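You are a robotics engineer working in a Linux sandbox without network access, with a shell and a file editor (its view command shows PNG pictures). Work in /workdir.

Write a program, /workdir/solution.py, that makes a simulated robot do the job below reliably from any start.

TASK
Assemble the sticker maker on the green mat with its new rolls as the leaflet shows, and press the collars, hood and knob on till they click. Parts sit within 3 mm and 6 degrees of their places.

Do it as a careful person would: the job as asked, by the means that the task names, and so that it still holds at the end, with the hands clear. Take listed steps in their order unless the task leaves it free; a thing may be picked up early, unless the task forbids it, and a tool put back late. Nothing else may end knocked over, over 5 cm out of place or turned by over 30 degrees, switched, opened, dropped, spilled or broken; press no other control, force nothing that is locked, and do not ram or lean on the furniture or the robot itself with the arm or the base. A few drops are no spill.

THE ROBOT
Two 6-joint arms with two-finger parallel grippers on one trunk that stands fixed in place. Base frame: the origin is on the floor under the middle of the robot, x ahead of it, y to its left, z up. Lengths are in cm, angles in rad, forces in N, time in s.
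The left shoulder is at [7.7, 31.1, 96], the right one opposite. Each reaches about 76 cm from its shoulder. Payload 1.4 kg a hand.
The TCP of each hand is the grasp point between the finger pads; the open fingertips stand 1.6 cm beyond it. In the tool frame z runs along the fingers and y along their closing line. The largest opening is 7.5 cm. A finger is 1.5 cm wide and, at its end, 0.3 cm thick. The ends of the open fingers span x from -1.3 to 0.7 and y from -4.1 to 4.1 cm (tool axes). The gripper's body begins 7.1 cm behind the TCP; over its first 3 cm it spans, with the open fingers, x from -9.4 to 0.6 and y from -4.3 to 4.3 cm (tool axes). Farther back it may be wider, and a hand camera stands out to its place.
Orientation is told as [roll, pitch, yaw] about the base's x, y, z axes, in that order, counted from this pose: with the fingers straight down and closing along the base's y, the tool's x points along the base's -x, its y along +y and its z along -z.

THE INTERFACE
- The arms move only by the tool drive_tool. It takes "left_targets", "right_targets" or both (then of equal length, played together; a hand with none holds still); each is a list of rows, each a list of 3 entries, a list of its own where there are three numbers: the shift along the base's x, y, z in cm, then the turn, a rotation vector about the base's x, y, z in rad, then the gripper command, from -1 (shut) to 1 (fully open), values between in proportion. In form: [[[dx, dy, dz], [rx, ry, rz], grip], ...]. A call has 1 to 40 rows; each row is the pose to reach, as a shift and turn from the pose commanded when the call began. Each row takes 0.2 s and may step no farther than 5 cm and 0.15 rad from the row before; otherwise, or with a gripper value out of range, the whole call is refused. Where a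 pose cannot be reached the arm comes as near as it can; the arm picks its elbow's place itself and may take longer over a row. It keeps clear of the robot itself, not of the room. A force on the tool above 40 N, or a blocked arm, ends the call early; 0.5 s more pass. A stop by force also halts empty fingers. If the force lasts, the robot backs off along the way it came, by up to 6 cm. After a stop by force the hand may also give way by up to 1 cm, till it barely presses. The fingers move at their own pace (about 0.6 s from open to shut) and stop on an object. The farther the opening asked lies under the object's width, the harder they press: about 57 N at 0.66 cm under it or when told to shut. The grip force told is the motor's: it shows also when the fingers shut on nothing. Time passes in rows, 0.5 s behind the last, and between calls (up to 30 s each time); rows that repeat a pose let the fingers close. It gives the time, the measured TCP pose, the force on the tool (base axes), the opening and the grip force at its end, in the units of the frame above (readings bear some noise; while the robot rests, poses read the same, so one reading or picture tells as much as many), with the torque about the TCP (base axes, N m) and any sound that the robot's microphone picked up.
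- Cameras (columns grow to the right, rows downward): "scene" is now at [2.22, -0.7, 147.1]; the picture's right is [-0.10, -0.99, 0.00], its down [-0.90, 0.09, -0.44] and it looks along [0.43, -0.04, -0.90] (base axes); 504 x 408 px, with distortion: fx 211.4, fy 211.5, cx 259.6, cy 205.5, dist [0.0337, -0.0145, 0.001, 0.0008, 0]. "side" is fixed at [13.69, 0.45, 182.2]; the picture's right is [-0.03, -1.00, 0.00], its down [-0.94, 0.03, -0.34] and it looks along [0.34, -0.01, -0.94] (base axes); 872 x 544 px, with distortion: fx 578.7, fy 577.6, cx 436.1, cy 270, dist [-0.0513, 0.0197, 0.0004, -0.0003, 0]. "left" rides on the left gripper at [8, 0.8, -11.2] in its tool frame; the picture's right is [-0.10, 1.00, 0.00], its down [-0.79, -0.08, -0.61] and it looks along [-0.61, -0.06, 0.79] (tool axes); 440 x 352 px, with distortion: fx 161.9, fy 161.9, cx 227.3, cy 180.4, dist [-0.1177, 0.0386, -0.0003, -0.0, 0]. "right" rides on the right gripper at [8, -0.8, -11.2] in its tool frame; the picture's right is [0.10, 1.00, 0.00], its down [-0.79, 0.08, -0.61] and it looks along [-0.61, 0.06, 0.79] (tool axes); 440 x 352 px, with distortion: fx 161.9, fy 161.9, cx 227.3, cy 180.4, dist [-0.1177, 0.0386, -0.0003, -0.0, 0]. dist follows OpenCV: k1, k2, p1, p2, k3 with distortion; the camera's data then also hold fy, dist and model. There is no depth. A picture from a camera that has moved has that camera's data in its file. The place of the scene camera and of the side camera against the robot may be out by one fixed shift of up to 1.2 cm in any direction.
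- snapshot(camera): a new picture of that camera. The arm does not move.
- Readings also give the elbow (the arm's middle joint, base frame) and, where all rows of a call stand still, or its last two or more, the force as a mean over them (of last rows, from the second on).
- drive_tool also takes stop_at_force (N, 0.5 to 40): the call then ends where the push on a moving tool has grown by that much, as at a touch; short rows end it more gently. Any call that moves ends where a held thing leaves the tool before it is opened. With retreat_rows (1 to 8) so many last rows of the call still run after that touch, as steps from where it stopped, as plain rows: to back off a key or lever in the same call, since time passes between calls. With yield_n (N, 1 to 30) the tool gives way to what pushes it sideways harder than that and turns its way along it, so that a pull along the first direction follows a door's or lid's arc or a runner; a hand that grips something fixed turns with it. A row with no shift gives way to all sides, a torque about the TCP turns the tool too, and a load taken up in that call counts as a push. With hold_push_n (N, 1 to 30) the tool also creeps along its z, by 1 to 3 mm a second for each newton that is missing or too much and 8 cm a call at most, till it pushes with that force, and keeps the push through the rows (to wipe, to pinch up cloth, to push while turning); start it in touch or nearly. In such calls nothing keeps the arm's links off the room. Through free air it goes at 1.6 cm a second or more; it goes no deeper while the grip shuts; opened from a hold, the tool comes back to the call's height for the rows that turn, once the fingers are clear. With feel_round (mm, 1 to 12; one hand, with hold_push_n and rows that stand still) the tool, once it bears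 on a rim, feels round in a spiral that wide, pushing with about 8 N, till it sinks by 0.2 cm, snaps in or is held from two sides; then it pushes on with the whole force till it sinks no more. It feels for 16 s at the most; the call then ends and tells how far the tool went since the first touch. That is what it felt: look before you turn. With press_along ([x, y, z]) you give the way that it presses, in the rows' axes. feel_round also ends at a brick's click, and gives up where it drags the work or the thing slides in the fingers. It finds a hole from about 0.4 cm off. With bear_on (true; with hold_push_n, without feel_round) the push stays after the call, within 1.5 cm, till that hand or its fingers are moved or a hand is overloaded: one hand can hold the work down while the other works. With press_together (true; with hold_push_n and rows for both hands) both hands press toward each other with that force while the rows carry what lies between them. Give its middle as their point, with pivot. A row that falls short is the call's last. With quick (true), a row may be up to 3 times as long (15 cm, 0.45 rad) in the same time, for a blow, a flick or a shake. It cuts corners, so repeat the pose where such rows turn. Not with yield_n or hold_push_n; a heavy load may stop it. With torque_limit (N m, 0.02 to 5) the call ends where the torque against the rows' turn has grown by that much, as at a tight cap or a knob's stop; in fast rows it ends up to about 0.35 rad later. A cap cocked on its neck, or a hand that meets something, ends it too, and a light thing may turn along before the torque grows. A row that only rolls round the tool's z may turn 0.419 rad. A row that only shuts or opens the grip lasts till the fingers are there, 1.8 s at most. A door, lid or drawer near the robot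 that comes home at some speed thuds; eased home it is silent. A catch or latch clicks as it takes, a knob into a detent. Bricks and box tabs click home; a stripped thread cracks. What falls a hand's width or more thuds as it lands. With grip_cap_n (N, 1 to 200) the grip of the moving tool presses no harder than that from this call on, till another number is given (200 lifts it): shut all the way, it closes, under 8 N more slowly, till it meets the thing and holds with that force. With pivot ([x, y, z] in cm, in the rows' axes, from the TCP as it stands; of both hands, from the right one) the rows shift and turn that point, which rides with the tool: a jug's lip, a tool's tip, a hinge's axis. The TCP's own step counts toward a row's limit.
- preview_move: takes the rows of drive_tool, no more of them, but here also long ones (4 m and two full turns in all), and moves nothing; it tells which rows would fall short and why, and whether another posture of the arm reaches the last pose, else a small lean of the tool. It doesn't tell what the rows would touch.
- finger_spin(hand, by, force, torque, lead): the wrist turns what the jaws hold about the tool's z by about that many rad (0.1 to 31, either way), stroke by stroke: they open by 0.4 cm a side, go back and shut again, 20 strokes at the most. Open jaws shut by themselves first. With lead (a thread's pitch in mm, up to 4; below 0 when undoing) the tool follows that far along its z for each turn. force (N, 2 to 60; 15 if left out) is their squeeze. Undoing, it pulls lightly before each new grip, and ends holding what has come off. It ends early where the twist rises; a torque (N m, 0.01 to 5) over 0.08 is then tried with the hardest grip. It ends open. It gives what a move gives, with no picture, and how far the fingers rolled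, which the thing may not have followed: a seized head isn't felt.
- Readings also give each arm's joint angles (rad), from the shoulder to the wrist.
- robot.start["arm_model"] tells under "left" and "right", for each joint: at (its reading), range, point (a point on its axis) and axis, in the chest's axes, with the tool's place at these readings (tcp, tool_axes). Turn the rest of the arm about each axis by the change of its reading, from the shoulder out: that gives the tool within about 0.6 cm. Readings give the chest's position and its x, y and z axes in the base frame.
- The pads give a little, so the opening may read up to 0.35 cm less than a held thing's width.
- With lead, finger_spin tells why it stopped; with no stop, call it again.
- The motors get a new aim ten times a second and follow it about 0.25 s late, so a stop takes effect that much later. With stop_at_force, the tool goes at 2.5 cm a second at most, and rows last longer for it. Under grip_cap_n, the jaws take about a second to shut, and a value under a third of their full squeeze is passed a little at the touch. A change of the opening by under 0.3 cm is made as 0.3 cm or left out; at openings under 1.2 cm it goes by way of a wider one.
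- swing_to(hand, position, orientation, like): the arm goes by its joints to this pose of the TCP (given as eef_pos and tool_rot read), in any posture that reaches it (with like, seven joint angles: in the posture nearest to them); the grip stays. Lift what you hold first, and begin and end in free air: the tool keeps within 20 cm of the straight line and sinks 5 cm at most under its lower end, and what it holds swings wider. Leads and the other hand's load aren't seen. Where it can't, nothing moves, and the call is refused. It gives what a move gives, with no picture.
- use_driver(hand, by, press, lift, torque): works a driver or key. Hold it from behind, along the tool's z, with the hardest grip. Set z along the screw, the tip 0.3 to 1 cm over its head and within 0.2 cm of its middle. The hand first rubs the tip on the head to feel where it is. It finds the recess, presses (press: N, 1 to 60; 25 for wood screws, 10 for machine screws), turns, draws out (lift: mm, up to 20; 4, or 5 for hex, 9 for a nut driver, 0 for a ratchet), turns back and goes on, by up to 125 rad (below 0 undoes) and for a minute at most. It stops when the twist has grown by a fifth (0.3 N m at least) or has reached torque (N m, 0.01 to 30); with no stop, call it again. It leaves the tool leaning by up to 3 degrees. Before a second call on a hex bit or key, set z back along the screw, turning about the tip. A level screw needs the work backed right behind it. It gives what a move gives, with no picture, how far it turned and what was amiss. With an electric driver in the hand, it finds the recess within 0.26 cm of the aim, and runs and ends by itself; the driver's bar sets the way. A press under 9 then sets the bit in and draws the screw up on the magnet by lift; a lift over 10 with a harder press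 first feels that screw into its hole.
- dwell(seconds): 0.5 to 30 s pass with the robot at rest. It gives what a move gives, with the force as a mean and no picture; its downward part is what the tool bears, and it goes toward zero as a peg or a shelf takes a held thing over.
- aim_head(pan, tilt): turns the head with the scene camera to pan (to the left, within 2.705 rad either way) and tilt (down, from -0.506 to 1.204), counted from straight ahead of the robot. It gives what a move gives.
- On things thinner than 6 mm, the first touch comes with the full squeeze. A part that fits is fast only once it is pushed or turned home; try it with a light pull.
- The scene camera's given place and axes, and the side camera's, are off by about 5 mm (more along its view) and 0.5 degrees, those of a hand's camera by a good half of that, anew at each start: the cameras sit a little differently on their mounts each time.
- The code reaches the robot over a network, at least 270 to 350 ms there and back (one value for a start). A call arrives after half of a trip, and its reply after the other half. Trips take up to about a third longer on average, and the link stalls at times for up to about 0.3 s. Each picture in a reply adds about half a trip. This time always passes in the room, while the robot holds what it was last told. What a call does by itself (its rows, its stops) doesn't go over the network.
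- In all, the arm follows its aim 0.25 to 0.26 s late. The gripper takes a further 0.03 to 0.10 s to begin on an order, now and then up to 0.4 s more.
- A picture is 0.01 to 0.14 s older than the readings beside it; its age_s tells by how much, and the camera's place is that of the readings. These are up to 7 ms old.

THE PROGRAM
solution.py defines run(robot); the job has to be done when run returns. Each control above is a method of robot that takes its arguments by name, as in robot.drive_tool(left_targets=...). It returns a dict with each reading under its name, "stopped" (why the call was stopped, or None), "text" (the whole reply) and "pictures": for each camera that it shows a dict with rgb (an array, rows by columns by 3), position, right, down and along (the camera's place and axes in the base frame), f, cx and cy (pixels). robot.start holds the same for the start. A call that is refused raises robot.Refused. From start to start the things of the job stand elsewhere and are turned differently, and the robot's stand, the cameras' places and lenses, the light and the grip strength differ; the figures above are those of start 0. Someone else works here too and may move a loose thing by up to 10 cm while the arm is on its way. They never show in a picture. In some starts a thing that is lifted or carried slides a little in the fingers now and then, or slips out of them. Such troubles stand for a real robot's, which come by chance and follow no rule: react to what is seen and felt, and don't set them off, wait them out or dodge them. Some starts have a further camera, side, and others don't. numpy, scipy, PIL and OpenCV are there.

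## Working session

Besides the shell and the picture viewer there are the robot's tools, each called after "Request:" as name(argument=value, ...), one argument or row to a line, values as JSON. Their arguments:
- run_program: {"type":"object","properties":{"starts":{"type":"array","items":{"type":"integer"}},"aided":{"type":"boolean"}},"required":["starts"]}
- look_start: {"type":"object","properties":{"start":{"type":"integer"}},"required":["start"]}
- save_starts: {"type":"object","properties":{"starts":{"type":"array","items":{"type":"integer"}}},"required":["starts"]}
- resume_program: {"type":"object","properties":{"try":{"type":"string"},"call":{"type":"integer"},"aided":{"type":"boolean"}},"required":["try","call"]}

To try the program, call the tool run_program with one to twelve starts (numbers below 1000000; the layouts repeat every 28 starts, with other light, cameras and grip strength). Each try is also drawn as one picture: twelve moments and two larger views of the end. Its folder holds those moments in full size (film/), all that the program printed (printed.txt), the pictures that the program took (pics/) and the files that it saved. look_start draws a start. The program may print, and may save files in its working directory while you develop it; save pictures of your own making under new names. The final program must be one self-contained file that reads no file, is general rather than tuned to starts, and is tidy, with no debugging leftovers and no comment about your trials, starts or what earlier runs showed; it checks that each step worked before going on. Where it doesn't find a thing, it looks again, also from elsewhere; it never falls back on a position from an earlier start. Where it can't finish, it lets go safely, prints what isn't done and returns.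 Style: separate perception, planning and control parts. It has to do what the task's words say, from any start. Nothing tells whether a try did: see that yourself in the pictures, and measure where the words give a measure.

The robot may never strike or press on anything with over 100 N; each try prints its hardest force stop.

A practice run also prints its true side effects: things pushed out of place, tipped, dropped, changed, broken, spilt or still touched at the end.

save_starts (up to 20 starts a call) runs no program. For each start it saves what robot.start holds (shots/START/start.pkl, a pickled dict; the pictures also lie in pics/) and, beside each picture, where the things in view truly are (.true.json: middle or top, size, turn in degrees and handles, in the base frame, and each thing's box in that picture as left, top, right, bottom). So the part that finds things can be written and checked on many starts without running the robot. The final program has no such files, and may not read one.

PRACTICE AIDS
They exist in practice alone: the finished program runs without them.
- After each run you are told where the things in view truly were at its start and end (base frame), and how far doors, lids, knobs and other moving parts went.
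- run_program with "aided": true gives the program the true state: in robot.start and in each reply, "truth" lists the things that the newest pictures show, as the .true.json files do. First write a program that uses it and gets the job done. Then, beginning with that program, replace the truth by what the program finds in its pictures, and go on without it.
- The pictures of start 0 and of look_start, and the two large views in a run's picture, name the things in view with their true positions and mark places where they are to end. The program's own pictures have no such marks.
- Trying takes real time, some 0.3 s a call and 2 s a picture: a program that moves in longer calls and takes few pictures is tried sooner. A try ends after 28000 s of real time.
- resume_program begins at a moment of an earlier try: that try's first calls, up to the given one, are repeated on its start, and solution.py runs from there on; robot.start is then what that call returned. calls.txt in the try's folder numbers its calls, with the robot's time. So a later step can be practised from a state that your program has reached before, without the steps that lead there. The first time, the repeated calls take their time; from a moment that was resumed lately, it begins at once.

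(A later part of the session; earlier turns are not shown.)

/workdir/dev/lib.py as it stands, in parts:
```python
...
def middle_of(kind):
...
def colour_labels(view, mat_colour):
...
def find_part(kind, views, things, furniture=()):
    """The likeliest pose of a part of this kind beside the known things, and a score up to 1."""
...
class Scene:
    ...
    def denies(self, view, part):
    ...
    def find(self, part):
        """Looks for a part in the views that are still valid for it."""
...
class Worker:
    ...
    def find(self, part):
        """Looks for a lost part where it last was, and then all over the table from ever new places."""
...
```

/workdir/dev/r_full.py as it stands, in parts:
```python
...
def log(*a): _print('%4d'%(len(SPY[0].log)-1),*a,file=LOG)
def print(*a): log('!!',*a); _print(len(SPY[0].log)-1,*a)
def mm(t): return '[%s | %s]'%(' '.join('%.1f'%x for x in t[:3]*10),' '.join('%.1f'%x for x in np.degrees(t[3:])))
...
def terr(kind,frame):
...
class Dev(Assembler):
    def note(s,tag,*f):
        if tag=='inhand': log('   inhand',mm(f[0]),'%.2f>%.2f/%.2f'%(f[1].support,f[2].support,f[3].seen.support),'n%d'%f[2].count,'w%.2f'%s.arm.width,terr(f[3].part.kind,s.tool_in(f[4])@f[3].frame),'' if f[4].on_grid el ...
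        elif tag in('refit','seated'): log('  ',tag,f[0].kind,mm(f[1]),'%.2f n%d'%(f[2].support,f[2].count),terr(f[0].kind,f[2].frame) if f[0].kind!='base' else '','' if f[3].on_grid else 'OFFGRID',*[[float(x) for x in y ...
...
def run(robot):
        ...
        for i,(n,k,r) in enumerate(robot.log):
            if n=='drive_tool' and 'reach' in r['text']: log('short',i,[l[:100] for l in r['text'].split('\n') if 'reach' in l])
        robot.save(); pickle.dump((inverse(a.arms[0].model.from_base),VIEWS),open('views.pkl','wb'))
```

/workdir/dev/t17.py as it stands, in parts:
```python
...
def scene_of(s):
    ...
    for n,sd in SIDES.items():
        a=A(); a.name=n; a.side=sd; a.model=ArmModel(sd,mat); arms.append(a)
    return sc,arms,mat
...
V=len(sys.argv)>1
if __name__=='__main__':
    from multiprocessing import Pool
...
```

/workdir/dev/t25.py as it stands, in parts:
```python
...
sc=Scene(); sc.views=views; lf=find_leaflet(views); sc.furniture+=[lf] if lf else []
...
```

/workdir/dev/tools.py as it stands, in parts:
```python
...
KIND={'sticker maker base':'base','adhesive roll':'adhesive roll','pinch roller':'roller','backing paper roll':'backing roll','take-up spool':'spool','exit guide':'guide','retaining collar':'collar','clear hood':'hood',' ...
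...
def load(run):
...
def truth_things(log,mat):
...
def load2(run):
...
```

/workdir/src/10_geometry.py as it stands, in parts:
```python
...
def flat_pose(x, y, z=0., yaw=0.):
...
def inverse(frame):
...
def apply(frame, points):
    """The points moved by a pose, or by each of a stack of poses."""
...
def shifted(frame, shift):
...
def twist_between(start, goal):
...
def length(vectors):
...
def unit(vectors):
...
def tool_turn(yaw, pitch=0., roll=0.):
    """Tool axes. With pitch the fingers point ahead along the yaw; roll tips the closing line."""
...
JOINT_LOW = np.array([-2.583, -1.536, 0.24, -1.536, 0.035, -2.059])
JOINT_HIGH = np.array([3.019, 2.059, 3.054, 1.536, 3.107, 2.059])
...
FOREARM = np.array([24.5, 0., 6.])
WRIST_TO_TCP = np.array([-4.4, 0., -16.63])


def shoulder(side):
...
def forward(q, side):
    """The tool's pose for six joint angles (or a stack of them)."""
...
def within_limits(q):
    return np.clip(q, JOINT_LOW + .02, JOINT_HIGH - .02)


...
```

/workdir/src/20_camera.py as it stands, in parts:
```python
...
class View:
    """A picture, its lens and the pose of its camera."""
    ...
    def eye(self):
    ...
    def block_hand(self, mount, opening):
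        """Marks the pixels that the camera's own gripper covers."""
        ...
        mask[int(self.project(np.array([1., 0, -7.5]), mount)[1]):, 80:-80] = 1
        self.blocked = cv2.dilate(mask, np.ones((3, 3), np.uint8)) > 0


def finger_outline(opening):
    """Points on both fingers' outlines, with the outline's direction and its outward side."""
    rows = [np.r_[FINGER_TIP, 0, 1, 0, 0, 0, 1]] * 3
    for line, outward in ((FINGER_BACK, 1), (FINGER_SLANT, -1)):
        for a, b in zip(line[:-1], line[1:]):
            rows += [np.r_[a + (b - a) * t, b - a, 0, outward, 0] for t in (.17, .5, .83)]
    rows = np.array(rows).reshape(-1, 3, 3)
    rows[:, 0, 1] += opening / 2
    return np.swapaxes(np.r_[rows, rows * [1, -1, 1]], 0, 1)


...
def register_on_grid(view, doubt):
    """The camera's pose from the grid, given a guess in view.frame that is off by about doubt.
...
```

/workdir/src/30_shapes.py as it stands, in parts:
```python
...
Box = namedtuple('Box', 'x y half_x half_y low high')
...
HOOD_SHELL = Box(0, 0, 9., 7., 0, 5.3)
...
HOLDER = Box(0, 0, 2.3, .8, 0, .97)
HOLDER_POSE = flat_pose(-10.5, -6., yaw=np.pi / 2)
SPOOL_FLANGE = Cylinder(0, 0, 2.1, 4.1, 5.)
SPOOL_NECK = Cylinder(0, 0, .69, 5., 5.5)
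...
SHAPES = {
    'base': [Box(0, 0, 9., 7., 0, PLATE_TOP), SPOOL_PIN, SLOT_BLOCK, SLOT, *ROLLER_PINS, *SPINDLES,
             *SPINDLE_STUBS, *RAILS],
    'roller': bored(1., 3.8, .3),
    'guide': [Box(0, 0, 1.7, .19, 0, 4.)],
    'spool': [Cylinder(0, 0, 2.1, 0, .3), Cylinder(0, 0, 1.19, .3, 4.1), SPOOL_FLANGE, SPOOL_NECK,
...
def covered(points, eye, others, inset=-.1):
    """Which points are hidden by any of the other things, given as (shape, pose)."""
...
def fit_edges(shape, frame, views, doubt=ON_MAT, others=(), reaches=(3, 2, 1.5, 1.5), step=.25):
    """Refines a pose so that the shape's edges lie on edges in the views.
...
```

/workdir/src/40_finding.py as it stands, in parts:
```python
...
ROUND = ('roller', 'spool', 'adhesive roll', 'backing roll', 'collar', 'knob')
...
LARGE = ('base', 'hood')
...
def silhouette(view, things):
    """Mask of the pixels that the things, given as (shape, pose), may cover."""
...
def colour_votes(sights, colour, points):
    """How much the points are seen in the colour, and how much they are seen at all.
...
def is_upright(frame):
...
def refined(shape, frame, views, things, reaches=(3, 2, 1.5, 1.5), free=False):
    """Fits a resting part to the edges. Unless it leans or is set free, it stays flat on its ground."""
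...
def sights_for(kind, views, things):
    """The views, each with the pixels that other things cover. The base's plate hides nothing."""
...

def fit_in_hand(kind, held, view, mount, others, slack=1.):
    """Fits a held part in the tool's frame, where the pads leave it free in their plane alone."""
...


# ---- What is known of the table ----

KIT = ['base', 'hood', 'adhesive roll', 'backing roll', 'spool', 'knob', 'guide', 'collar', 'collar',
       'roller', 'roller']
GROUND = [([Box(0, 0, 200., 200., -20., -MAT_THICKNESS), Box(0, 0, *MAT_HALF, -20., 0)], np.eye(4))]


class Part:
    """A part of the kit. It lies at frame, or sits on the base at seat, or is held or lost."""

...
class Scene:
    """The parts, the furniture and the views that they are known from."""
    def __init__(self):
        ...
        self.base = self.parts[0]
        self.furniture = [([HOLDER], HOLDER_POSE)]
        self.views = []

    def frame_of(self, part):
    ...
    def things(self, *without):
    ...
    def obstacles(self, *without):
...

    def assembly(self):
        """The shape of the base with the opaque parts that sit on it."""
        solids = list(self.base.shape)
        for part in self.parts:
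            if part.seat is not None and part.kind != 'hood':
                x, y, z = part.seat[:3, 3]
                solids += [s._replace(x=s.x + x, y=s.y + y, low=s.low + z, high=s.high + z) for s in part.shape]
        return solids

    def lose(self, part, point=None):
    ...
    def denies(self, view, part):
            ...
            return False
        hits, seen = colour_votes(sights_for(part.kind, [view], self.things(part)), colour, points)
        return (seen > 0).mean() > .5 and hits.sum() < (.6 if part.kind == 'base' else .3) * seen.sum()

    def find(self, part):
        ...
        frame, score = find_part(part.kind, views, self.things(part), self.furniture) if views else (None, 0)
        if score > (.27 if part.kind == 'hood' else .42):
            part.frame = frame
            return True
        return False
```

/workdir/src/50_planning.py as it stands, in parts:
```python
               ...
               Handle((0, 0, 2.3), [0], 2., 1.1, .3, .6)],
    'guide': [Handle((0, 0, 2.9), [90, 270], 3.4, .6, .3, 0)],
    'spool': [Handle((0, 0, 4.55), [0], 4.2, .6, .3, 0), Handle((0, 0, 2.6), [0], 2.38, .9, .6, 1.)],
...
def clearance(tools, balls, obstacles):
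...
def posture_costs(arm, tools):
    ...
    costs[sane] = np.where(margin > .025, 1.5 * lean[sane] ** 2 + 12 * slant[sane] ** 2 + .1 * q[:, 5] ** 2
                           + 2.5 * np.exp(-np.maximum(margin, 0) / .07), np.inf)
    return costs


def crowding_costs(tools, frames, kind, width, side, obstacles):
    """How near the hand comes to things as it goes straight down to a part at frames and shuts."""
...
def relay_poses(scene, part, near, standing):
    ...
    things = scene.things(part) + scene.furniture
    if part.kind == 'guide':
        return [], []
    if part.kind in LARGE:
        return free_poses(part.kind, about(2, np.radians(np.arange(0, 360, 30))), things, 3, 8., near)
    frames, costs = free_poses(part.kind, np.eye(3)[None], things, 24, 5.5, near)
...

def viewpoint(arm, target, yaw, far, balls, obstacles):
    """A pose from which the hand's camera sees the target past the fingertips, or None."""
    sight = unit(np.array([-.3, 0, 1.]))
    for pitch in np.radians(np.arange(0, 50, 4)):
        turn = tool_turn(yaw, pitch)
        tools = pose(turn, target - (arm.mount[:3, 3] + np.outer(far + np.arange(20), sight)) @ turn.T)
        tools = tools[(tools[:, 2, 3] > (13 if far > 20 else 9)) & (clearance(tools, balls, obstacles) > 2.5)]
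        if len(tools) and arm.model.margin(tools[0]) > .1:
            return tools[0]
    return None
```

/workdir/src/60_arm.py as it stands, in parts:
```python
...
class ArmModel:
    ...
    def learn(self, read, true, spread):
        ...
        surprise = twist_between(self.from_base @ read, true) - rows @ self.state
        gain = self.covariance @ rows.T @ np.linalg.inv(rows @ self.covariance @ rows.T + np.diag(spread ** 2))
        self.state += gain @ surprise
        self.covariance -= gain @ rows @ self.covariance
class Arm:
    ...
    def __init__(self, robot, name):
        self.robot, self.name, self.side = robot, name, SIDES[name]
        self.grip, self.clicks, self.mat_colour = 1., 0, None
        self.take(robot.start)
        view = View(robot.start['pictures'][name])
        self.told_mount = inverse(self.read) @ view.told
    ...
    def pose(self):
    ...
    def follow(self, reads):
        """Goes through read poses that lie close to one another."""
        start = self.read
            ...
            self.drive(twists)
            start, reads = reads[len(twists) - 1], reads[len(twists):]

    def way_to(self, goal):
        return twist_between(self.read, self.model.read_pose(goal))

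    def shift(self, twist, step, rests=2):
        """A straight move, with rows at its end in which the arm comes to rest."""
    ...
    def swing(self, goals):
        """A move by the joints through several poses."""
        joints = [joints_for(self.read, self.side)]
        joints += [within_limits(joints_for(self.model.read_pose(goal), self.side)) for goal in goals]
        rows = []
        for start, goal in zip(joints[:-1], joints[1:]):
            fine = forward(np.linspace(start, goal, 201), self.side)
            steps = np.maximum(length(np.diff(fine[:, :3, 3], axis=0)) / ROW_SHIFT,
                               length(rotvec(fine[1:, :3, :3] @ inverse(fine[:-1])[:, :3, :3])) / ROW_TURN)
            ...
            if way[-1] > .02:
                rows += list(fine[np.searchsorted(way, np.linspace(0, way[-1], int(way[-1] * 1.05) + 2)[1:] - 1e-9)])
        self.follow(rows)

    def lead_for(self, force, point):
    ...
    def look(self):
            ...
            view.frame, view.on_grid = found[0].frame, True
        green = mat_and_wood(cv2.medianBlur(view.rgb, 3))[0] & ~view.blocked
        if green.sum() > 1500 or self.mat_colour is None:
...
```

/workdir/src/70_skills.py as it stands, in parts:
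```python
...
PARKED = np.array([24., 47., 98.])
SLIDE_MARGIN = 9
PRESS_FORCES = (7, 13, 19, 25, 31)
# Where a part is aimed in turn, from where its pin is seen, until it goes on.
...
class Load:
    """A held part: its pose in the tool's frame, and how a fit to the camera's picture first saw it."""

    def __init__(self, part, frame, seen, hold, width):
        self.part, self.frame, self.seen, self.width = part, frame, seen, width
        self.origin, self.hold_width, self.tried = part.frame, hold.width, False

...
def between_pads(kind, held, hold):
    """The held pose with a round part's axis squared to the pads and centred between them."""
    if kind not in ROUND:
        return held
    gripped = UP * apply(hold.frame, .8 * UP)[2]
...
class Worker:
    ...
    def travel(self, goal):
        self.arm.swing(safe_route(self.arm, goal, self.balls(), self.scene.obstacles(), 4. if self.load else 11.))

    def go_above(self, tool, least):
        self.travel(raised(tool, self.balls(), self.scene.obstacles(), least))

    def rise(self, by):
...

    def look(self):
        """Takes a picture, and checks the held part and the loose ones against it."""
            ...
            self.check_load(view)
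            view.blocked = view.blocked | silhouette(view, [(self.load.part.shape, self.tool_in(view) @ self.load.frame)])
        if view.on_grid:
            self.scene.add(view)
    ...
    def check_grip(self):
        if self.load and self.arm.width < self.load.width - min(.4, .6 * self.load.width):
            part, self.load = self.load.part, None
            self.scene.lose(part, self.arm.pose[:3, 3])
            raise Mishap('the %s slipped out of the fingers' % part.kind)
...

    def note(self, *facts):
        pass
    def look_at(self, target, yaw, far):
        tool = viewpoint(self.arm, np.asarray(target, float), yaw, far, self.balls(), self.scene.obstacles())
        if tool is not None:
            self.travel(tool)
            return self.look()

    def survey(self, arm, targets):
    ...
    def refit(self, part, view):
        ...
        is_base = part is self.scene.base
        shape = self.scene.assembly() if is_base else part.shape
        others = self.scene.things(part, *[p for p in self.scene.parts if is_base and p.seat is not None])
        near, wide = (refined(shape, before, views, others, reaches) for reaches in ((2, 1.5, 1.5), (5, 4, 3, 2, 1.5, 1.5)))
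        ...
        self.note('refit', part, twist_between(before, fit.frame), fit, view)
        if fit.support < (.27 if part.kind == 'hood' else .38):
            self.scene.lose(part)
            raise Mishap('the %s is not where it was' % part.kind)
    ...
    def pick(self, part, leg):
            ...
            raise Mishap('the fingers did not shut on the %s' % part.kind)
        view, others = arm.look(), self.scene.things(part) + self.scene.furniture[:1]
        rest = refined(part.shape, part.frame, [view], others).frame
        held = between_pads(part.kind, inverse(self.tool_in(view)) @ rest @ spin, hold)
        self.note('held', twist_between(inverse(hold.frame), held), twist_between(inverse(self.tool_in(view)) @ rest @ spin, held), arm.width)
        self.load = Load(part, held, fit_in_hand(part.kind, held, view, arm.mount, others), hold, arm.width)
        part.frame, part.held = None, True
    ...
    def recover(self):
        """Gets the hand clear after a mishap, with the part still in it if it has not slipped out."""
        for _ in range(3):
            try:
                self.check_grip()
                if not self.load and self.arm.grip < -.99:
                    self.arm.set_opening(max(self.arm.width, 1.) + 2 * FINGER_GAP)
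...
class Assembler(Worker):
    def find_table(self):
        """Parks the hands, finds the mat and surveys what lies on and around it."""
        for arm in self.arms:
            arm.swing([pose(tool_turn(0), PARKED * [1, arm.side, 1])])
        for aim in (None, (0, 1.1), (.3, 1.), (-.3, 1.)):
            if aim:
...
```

```bash
cd /workdir/src; cp -r /workdir/src /workdir/tmp/src_023; python - <<'E'
import re
def sub(f,a,b,n=1):
    t=open(f).read(); assert t.count(a)>=1,(f,a); assert n==0 or t.count(a)==n,(f,a,t.count(a)); open(f,'w').write(t.replace(a,b))
# --- geometry
sub('10_geometry.py',"WRIST_TO_TCP = np.array([-4.4, 0., -16.63])\n","WRIST_TO_TCP = np.array([-4.4, 0., -16.63])\nTRUNK_FRONT, TRUNK_TOP = 15.9, 85.5  # the edge of the plate that carries the arms\n")
sub('10_geometry.py',"np.clip(q, JOINT_LOW + .02, JOINT_HIGH - .02)","np.clip(q, JOINT_LOW + [.04, .04, .1, .04, .04, .04], JOINT_HIGH - .04)")
# --- camera
sub('20_camera.py','''np.ones((3, 3), np.uint8)) > 0


def finger_outline''','''np.ones((3, 3), np.uint8)) > 0

    def block_trunk(self):
        """Marks the pixels that the robot's trunk covers."""
        rows, columns = np.mgrid[0:self.height:4, 0:self.width:4]
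        rays = self.rays(np.c_[columns.ravel(), rows.ravel()]) @ self.told[:3, :3].T
        x, _, z = self.told[:3, 3]
        crossing = x + rays[:, 0] * min(TRUNK_TOP - z, 0) / np.minimum(rays[:, 2], -1e-3)
        hidden = (crossing < TRUNK_FRONT + .8).reshape(rows.shape)
        self.blocked |= hidden.repeat(4, 0).repeat(4, 1)[:self.height, :self.width]


def finger_outline''')
# --- shapes
sub('30_shapes.py',"HOLDER_POSE = flat_pose(-10.5, -6., yaw=np.pi / 2)\n","TRUNK = Box(0, 0, TRUNK_FRONT, 40., 60., TRUNK_TOP)\n")
# --- finding
t=open('40_finding.py').read()
a=t.index('def fit_in_hand'); b=t.index('# ---- What is known of the table')
t=t[:a]+'''def slide_in_hand(kind, held, view, mount, others):
    """The shift, in the tool's frame, by which a held part is seen to have slid down between the pads."""
    from_world = mount @ inverse(view.frame)
    view = copy(view)
    view.frame = mount
    others = [(shape, from_world @ frame) for shape, frame in others if shape is not SHAPES['hood']]
    shifts = np.outer(np.arange(0, 1.6, .1), unit(from_world[:3, 2] * [-1, 0, -1]))
    support = np.array([fit_edges(SHAPES[kind], shifted(held, shift), [view], [.03, .02, .03, .003, .01, .003], others,
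                                  (1.5, 1.5), .5 if kind in LARGE else .2).support for shift in shifts])
    return shifts[np.argmax(support)] * (support.max() > max(support[0] + .17, .42))


'''+t[b:]
open('40_finding.py','w').write(t)
sub('40_finding.py',"""KIT = ['base', 'hood', 'adhesive roll', 'backing roll', 'spool', 'knob', 'guide', 'collar', 'collar',""","""KIT = ['base', 'hood', 'guide', 'adhesive roll', 'backing roll', 'spool', 'knob', 'collar', 'collar',""")
sub('40_finding.py',"""np.eye(4))]


class Part""","""np.eye(4))]
ANYWHERE = [([Box(2., 0, 22., 50., -1., 8.3)], np.eye(4))]  # the room in which a lost part may be


class Part""")
sub('40_finding.py',"""        self.furniture = [([HOLDER], HOLDER_POSE)]
        self.views = []
""","""        self.furniture, self.views, self.holder = [], [], None
""")
sub('40_finding.py','''    def assembly(self):
        """The shape of the base with the opaque parts that sit on it."""
        solids = list(self.base.shape)
        for part in self.parts:
            if part.seat is not None and part.kind != 'hood':
                x, y, z = part.seat[:3, 3]
                solids += [s._replace(x=s.x + x, y=s.y + y, low=s.low + z, high=s.high + z) for s in part.shape]
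        return solids
''','''    def hazards(self):
        """What a travelling hand has to keep clear of."""
        return self.obstacles() + ANYWHERE * any(part.lost for part in self.parts)

    def outline(self, part):
        """A part's shape; the guide's with its holder, the base's with the opaque parts that sit on it."""
        solids = list(part.shape)
        if part.kind == 'guide' and self.holder is not None and length(twist_between(self.holder, part.frame)) < .7:
            solids.append(HOLDER)
        for fitted in self.parts:
            if part is self.base and fitted.seat is not None and fitted.kind != 'hood':
                x, y, z = fitted.seat[:3, 3]
                solids += [s._replace(x=s.x + x, y=s.y + y, low=s.low + z, high=s.high + z) for s in fitted.shape]
        return solids
''')
sub('40_finding.py','''        hits, seen = colour_votes(sights_for(part.kind, [view], self.things(part)), colour, points)
        return (seen > 0).mean() > .5 and hits.sum() < (.6 if part.kind == 'base' else .3) * seen.sum()
''','''        sights = sights_for(part.kind, [view], self.things(part))
        (hits, seen), (mat, _), (wood, _) = (colour_votes(sights, name, points) for name in (colour, 'mat', 'wood'))
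        against = seen - hits if part.kind == 'hood' else mat + wood
        return (seen > 0).mean() > .5 and against.sum() > (.3 if part.kind == 'base' else .75) * seen.sum()
''')
sub('40_finding.py','''        if score > (.27 if part.kind == 'hood' else .42):
            part.frame = frame
            return True
        return False''','''        if score < (.27 if part.kind == 'hood' else .42):
            return False
        part.frame = frame
        if part.kind == 'guide' and self.holder is None and is_upright(frame):
            self.holder = frame
            self.furniture.append(([HOLDER], frame))
        return True''')
# --- planning
sub('50_planning.py',"'guide': [Handle((0, 0, 2.9), [90, 270], 3.4, .6, .3, 0)],","'guide': [Handle((0, 0, 2.9), [90, 270], 3.4, .6, .3, 0), Handle((0, 0, 3.1), [0, 180], .38, .9, .3, 1.5)],")
sub('50_planning.py','''np.exp(-np.maximum(margin, 0) / .07), np.inf)
    return costs''','''np.exp(-np.maximum(margin, 0) / .07), np.inf)
    for tool in arm.shunned:
        unlike = 3 - (tools[..., :3, :3] * tool[:3, :3]).sum((-1, -2))
        costs += 2 * np.exp(-unlike / .15) * (length(tools[..., :2, 3] - tool[:2, 3]) < 4)
    return costs''')
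sub('50_planning.py','''    if part.kind == 'guide':
        return [], []
    if part.kind in LARGE:
''','''    if part.kind not in ROUND:
''')
t=open('50_planning.py').read()
a=t.index('def viewpoint')
t=t[:a]+'''def viewpoint(arm, target, yaw, far, balls, obstacles):
    """A pose from which the hand's camera sees the target past the fingertips and the trunk, or None."""
    sight = unit(np.array([-.3, 0, 1.]))
    for pitch in np.radians(sorted(range(-24, 50, 4), key=abs)):
        turn = tool_turn(yaw, pitch)
        tools = pose(turn, target - (arm.mount[:3, 3] + np.outer(far + np.arange(20), sight)) @ turn.T)
        tools = tools[(tools[:, 2, 3] > (13 if far > 20 else 9)) & (clearance(tools, balls, obstacles) > 2.5)]
        if len(tools) and arm.model.margin(tools[0]) > .1 and not covered(
                target[None], apply(tools[0], arm.mount[:3, 3]), [([TRUNK], arm.model.from_base)], -2.5)[0]:
            return tools[0]
    return None
'''
open('50_planning.py','w').write(t)
# --- arm
sub('60_arm.py','''        gain = self.covariance @ rows.T @ np.linalg.inv(rows @ self.covariance @ rows.T + np.diag(spread ** 2))
''','''        expected = np.diag(rows @ self.covariance @ rows.T) + spread ** 2
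        self.covariance[-6:, -6:] += np.diag(np.maximum(surprise ** 2 - 9 * expected, 0))
        gain = self.covariance @ rows.T @ np.linalg.inv(rows @ self.covariance @ rows.T + np.diag(spread ** 2))
''')
sub('60_arm.py',"""        self.grip, self.clicks, self.mat_colour = 1., 0, None
""","""        self.grip, self.clicks, self.mat_colour = 1., 0, None
        self.shunned = []  # poses at which something has gone amiss
""")
sub('60_arm.py','''        """Goes through read poses that lie close to one another."""''','''        """Goes through read poses that lie close to one another; tells whether it got to their end."""''')
sub('60_arm.py','''reads[len(twists):]

''','''reads[len(twists):]
            if length(start[:3, 3] - self.read[:3, 3]) > 3:
                return False
        return True

''')
sub('60_arm.py','''        """A move by the joints through several poses."""''','''        """A move by the joints through several poses, easing in and out lest the arm ring."""''')
sub('60_arm.py','''        rows = []
        for start, goal in zip(joints[:-1], joints[1:]):
            fine = forward(np.linspace(start, goal, 201), self.side)
''','''        rows, shares = [self.read], np.linspace(0, 1, 101)
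        for start, goal in zip(joints[:-1], joints[1:]):
            fine = forward(start + np.outer(shares, goal - start), self.side)
''')
sub('60_arm.py','''                rows += list(fine[np.searchsorted(way, np.linspace(0, way[-1], int(way[-1] * 1.05) + 2)[1:] - 1e-9)])
        self.follow(rows)
''','''                time = np.linspace(0, 1, int(way[-1] * 1.5) + 4)[1:]
                gone = np.interp(way[-1] * time ** 2 * (3 - 2 * time), way, shares)
                rows += list(forward(start + np.outer(gone, goal - start), self.side))
        return self.follow(rows[1:] + rows[-1:] * 2)
''')
t=open('60_arm.py').read()
a=t.index('    def look(self):'); b=t.index("        green = mat_and_wood")
t=t[:a]+'''    def snapshot(self, doubt):
        """A picture with the camera's expected pose, and the pose that the grid gives, or None."""
        view = View(self.robot.snapshot(camera=self.name)['pictures'][self.name])
        self.read = view.told @ inverse(self.told_mount)
        view.block_hand(self.mount, self.width)
        view.block_trunk()
        view.frame = self.pose @ self.mount
        fit, lead = register_on_grid(view, doubt) or (None, 0)
        sure = lead > 4 and length(twist_between(view.frame, fit.frame)[3:]) < .03 + .1 * doubt
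        return view, fit if sure else None

    def look(self):
        """A picture, placed by the grid if it can be. One that surprises is taken again after a rest."""
        doubt = self.model.doubt(self.read)
        view, fit = self.snapshot(doubt)
        if not fit or length((fit.frame @ inverse(self.mount) - self.pose)[:3, 3]) > 2.2 * doubt:
            self.take(self.robot.dwell(seconds=1.))
            view, fit = self.snapshot(max(doubt, .4))
        if fit:
            spread = np.repeat([.02 + length(fit.spread[:3]), .001 + length(fit.spread[3:])], 3)
            self.model.learn(self.read, fit.frame @ inverse(self.mount), spread)
            view.frame, view.on_grid = fit.frame, True
'''+t[b:]
open('60_arm.py','w').write(t)
# --- skills
f='70_skills.py'
sub(f,"SLIDE_MARGIN = 9\n","")
sub(f,'''    """A held part: its pose in the tool's frame, and how a fit to the camera's picture first saw it."""

    def __init__(self, part, frame, seen, hold, width):
        self.part, self.frame, self.seen, self.width = part, frame, seen, width
''','''    """A held part, with its pose in the tool's frame and the fingers' opening on it."""

    def __init__(self, part, frame, hold, width):
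        self.part, self.frame, self.width = part, frame, width
''')
sub(f,'''    """The held pose with a round part's axis squared to the pads and centred between them."""
    if kind not in ROUND:
''','''    """The held pose with a small part's axis squared to the pads and centred between them."""
    if kind in LARGE:
''')
sub(f,'''        self.arm.swing(safe_route(self.arm, goal, self.balls(), self.scene.obstacles(), 4. if self.load else 11.))

    def go_above(self, tool, least):
        self.travel(raised(tool, self.balls(), self.scene.obstacles(), least))
''','''        """Goes to a pose over the top of things, by a higher way if one falls short; tells if it got there."""
        lowest = 4. if self.load else 11.
        return any(self.arm.swing(safe_route(self.arm, goal, self.balls(), self.scene.hazards(), lowest + more))
                   for more in (0, 4, 8))

    def go_above(self, tool, least):
        if not self.travel(raised(tool, self.balls(), self.scene.obstacles(), least)):
            self.arm.shunned.append(tool)
            raise Mishap('the %s hand does not get where it should' % self.arm.name)
''')
sub(f,'''            view.blocked = view.blocked | silhouette(view, [(self.load.part.shape, self.tool_in(view) @ self.load.frame)])
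''','''            opaque = [solid for solid in self.load.part.shape if solid is not HOOD_SHELL]
            view.blocked |= silhouette(view, [(opaque, self.tool_in(view) @ self.load.frame)])
''')
t=open(f).read()
a=t.index("        load = self.load\n        still"); b=t.index("    def note(")
t=t[:a]+'''        slide = slide_in_hand(self.load.part.kind, self.load.frame, view, self.arm.mount, self.scene.things())
        if slide.any():
            print('The %s has slid in the fingers.' % self.load.part.kind)
            self.load.frame = shifted(self.load.frame, slide)
        self.note('inhand', slide, self.load, view)

'''+t[b:]
open(f,'w').write(t)
sub(f,'''self.balls(), self.scene.obstacles())
        if tool is not None:
            self.travel(tool)
            return self.look()
''','''self.balls(), self.scene.hazards())
        return self.look() if tool is not None and self.travel(tool) else None
''')
sub(f,'''        shape = self.scene.assembly() if is_base else part.shape
''','''        shape = self.scene.outline(part)
''')
sub(f,'''        if fit.support < (.27 if part.kind == 'hood' else .38):
''','''        if fit.count < (100 if is_base else 6):
            raise Mishap('the %s is not to be seen from here' % part.kind)
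        if fit.support < (.27 if part.kind == 'hood' else .38):
''')
sub(f,'''        view, others = arm.look(), self.scene.things(part) + self.scene.furniture[:1]
        rest = refined(part.shape, part.frame, [view], others).frame
''','''        view = arm.look()
        rest = refined(self.scene.outline(part), part.frame, [view], self.scene.things(part)).frame
''')
sub(f,"Load(part, held, fit_in_hand(part.kind, held, view, arm.mount, others), hold, arm.width)","Load(part, held, hold, arm.width)")
sub(f,'''        for _ in range(3):
            try:
                self.check_grip()
''','''        if self.arm is None:
            return
        self.arm.shunned.append(self.arm.pose)
        for _ in range(3):
            try:
                self.check_grip()
''')
sub(f,'''        for arm in self.arms:
            arm.model = ArmModel(arm.side, mat)
''','''        self.scene = Scene()
        self.scene.furniture.append(([TRUNK], inverse(mat)))
        for arm in self.arms:
            arm.model = ArmModel(arm.side, mat)
''')
sub('../dev/r_full.py',"""log('   inhand',mm(f[0]),'%.2f>%.2f/%.2f'%(f[1].support,f[2].support,f[3].seen.support),'n%d'%f[2].count,'w%.2f'%s.arm.width,terr(f[3].part.kind,s.tool_in(f[4])@f[3].frame),'' if f[4].on_grid else 'OFFGRID')""","""log('   inhand',f[0] if f[0].any() else '','w%.2f'%s.arm.width,terr(f[1].part.kind,s.tool_in(f[2])@f[1].frame),'' if f[2].on_grid else 'OFFGRID')""")
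sub('../dev/r_full.py',"""            if n=='drive_tool' and 'reach'""","""            if n=='dwell': log('dwell',i)
            if n=='drive_tool' and 'reach'""")
sub('../dev/t17.py',"a.side=sd;","a.side=sd; a.shunned=[];")
sub('../dev/t17.py',"    arms=[]\n","    sc.furniture+=[([TRUNK],inverse(mat)),([HOLDER],flat_pose(-10.5,-6,0,np.pi/2))]\n    arms=[]\n")
E
cd ../dev; python build.py r_full.py; cat t25.py; cat t26.py
```

```text
2024 lines
from tools import *
run=sys.argv[1]; upto=int(sys.argv[2])
mat,V,log=load2(run)
views=[v for c,v in V.items() if c<=upto and v.on_grid]
print([ (c,v.on_grid) for c,v in V.items() if c<=upto+14])
mc={}
for v in V.values():
    if v.call>upto+60: break
    g=mat_and_wood(cv2.medianBlur(v.rgb,3))[0]&~v.blocked
    if g.sum()>1500 or v.arm not in mc: mc[v.arm]=np.median(v.rgb[g],0)
    v.labels=colour_labels(v,mc[v.arm])
sc=Scene(); sc.views=views; lf=find_leaflet(views); sc.furniture+=[lf] if lf else []
T=truth_things(log[:upto],mat)
for p in sc.parts:
    f,s=find_part(p.kind,views,sc.things(p),sc.furniture)
    e=None if f is None else min(length(apply(f,middle_of(p.kind))-t[1]) for t in T if t[0]==p.kind)
    print(p.kind,'%.2f'%s,None if f is None else (f[:3,3],'tilt %.0f'%np.degrees(tilt_of(f)),'err %.2f'%e))
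    if s>(.27 if p.kind=='hood' else .42): p.frame=f
pickle.dump((sc,V),open('/tmp/sc.pkl','wb'))
from tools import *
run=sys.argv[1]; a,b=int(sys.argv[2]),int(sys.argv[3])
mat,V,log=load2(run)
models={n:ArmModel(s,mat) for n,s in SIDES.items()}
def rd(r,name): return pose(Rotation.from_euler('xyz',r[name+'_tool_rot']).as_matrix()@FINGERS_DOWN,r[name+'_eef_pos'])
tm={n:inverse(rd(log[0][2],n))@View(log[0][2]['pictures'][n]).told for n in SIDES}
for c,v in V.items():
    if c>b: break
    m=models[v.arm]; read=v.told@inverse(tm[v.arm]); pred=m.true_pose(read); old=v.frame; was=v.on_grid
    v.frame=pred@v.mount; d=m.doubt(read); found=register_on_grid(v,d)
    s=''
    if found:
        tw=twist_between(pred,found[0].frame@inverse(v.mount)); s='%s %s share %.2f n %d margin %.1f spread %.2f'%(np.round(tw[:3],2),np.round(np.degrees(tw[3:]),1),found[0].share,found[0].count,found[1],length(found[0].spread[:3]))
        if found[1]>4:
            sp=found[0].spread; sp=np.r_[np.full(3,.02+length(sp[:3])),np.full(3,.001+length(sp[3:]))]; m.learn(read,found[0].frame@inverse(v.mount),sp)
    if c>=a: print(c,v.arm[0],'doubt %.2f'%d,'q',np.round(joints_for(read,m.side),1),s)
```

```bash
cd /workdir/dev; cat > t41.py <<'E'
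from tools import *
def one(run):
    mat,V,log=load2(run); o=''; prev=None; n=0
    for c,v in V.items():
        v.block_trunk(); v.labels=colour_labels(v,v.mat_colour) if hasattr(v,'mat_colour') else None
        if v.labels is None: return run+' old'
        if v.load: v.blocked|=silhouette(v,[([s for s in SHAPES[v.load[0]] if s is not HOOD_SHELL],v.frame@inverse(v.mount)@v.load[1])])
        if v.on_grid:
            sc=Scene()
            for p,(k,f) in zip(sorted(sc.parts,key=lambda p:p.kind),sorted(v.things,key=lambda t:t[0])): p.frame=f
            for p in sc.parts:
                if p.frame is None or (p.frame[2,3]>.9): continue
                n+=1
                if sc.denies(v,p):
                    T=[length(apply(inverse(mat),t['centre'])-apply(p.frame,middle_of(p.kind))) for t in log[c][2].get('truth') or [] if KIND.get(t['name'])==p.kind]
                    o+=' [%d %s %.1f]'%(c,p.kind,min(T or [99]))
    sc=Scene(); sc.views=[v for c,v in V.items() if c<=32 and v.on_grid]; T=truth_things(log[:33],mat); o+='\n   '
    for p in sc.parts:
        f,s=find_part(p.kind,sc.views,sc.things(p),sc.furniture); sc.find(p)
        o+=' %s %.2f/%.1f'%(p.kind[:3],s,99 if f is None else min(length(apply(f,middle_of(p.kind))-t[1]) for t in T if t[0]==p.kind))
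    return run+' %d'%n+o
if __name__=='__main__':
    from multiprocessing import Pool
    for o in Pool(2).imap(one,sorted(os.path.basename(p) for p in glob.glob('/workdir/runs/%s_*'%sys.argv[1]))): print(o,flush=True)
E
time python t41.py 022; time python t17.py
```

```text
022_start0 312
    bas 0.58/0.1 hoo 0.53/0.0 gui 0.59/0.0 adh 0.75/0.0 bac 0.77/0.0 spo 0.60/0.1 kno 0.73/0.0 col 0.70/0.0 col 0.67/0.0 rol 0.82/0.0 rol 0.74/0.0
022_start1 699 [68 roller 7.0]
    bas 0.65/0.1 hoo 0.54/0.0 gui 0.66/0.0 adh 0.73/0.0 bac 0.79/0.1 spo 0.67/0.1 kno 0.78/0.1 col 0.67/0.0 col 0.64/0.0 rol 0.79/0.0 rol 0.78/0.0
022_start2 885
    bas 0.66/0.1 hoo 0.46/0.2 gui 0.62/0.2 adh 0.73/0.1 bac 0.68/0.2 spo 0.58/0.1 kno 0.66/0.2 col 0.69/0.2 col 0.63/0.1 rol 0.73/0.2 rol 0.72/0.1
022_start3 990 [208 adhesive roll 5.6] [442 collar 0.8]
    bas 0.61/0.1 hoo 0.46/0.0 gui 0.64/0.0 adh 0.62/0.0 bac 0.76/0.0 spo 0.56/0.1 kno 0.80/0.0 col 0.70/0.0 col 0.65/0.1 rol 0.78/0.1 rol 0.70/0.0
022_start5 737
    bas 0.60/0.2 hoo 0.56/0.2 gui 0.66/0.1 adh 0.74/0.2 bac 0.75/0.3 spo 0.62/0.1 kno 0.77/0.1 col 0.72/0.2 col 0.69/0.3 rol 0.74/0.3 rol 0.67/0.3
022_start6 394 [271 guide 2.4]
    bas 0.60/0.1 hoo 0.43/0.2 gui 0.62/0.1 adh 0.72/0.1 bac 0.74/0.0 spo 0.65/0.1 kno 0.80/0.1 col 0.71/0.1 col 0.70/0.1 rol 0.77/0.0 rol 0.74/0.0
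022_start7 606 [360 hood 6.1]
    bas 0.69/0.1 hoo 0.47/0.1 gui 0.65/0.0 adh 0.76/0.2 bac 0.75/0.3 spo 0.60/0.2 kno 0.66/0.1 col 0.72/0.1 col 0.64/0.2 rol 0.74/0.3 rol 0.67/0.2
022_start8 604
    bas 0.65/0.1 hoo 0.47/0.0 gui 0.67/0.0 adh 0.82/0.1 bac 0.80/0.0 spo 0.59/0.1 kno 0.78/0.0 col 0.72/0.1 col 0.65/0.0 rol 0.86/0.1 rol 0.79/0.1
{'roller': 120, 'guide': 160, 'spool': 45, 'adhesive roll': 40, 'backing roll': 40, 'collar': 40, 'hood': 36, 'knob': 80, 'base': 361}
0: rol 7 rol 14 gui 9 spo 8 adh 5 bac 5 col 6 col 10 hoo 7 kno 8  7s
1: rol 5 rol 5 gui 5 spo 5 adh 4 bac 9 col 4 col 4 hoo 5 kno 9  7s
2: rol 5 rol 5 gui 5 spo 5 adh 9 bac 4 col 5 col 5 hoo 4 kno 4  3s
3: rol 5 rol 6 gui 5 spo 5 adh 6 bac 6 col 6 col 13 hoo 7 kno 5  6s
4: rol 6 rol 13 gui 5 [spool FAIL] adh 12 bac 5 col 6 col 5 hoo 5 kno 5  7s
5: rol 12 rol 12 gui 7 spo 5 adh 4 bac 5 col 5 col 5 hoo 9 kno 5  11s
6: rol 5 rol 6 gui 5 spo 5 adh 12 bac 6 col 6 col 6 hoo 7 kno 5  2s
7: rol 5 rol 6 gui 5 spo 4 adh 5 bac 4 col 5 col 5 hoo 5 kno 5  1s
8: rol 5 rol 5 gui 5 spo 5 adh 5 bac 5 col 6 col 5 hoo 6 kno 5  1s
9: rol 6 rol 6 gui 6 spo 6 adh 5 bac 5 col 6 col 5 hoo 7 [knob FAIL]  2s
10: rol 6 rol 7 gui 6 spo 5 adh 7 bac 10 col 5 col 9 hoo 5 kno 5  2s
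11: rol 5 rol 5 gui 5 spo 4 adh 4 bac 4 col 4 col 4 hoo 5 kno 5  3s
12: rol 5 rol 5 gui 5 spo 5 adh 4 bac 4 col 5 col 4 hoo 4 kno 9  9s
13: rol 5 rol 6 gui 6 spo 5 adh 9 bac 5 col 6 col 6 hoo 5 kno 10  6s
14: rol 4 rol 6 gui 5 spo 4 adh 5 bac 5 col 5 col 5 hoo 4 kno 5  2s
15: rol 5 rol 18 gui 5 spo 5 adh 10 bac 11 col 5 col 9 hoo 5 kno 5  24s
16: rol 6 rol 7 gui 5 spo 4 adh 5 bac 11 col 5 col 5 hoo 4 kno 5  2s
17: rol 5 rol 13 gui 5 spo 16 adh 4 bac 5 col 5 col 11 hoo 7 kno 4  13s
18: rol 5 rol 6 gui 5 spo 14 adh 5 bac 4 col 5 [collar FAIL] hoo 7 kno 10  8s
19: rol 7 rol 8 gui 9 spo 6 adh 11 bac 7 col 6 col 7 hoo 6 kno 6  2s
20: rol 5 rol 6 gui 5 spo 4 adh 4 bac 5 col 5 col 16 hoo 5 kno 5  14s
21: rol 6 rol 6 gui 6 spo 6 adh 5 bac 5 col 5 col 5 hoo 6 kno 6  2s
22: rol 5 rol 5 gui 5 spo 6 adh 6 bac 6 col 5 col 5 hoo 5 kno 5  2s
23: rol 5 rol 6 gui 5 spo 6 adh 5 bac 5 col 5 col 10 hoo 5 kno 5  8s
24: rol 5 rol 5 gui 5 spo 5 adh 4 bac 8 col 5 col 5 hoo 5 kno 5  3s
25: rol 7 rol 17 gui 8 spo 6 adh 7 bac 7 col 6 col 7 hoo 12 kno 6  7s
26: rol 5 rol 12 gui 5 spo 4 adh 5 bac 10 col 5 col 5 hoo 5 kno 5  8s
27: rol 5 rol 6 gui 7 spo 5 adh 9 bac 4 col 5 col 5 hoo 6 kno 10  5s
real	1m39.288s
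user	3m13.170s
sys	0m1.273s

real	1m25.548s
user	2m46.779s
sys	0m1.438s
```

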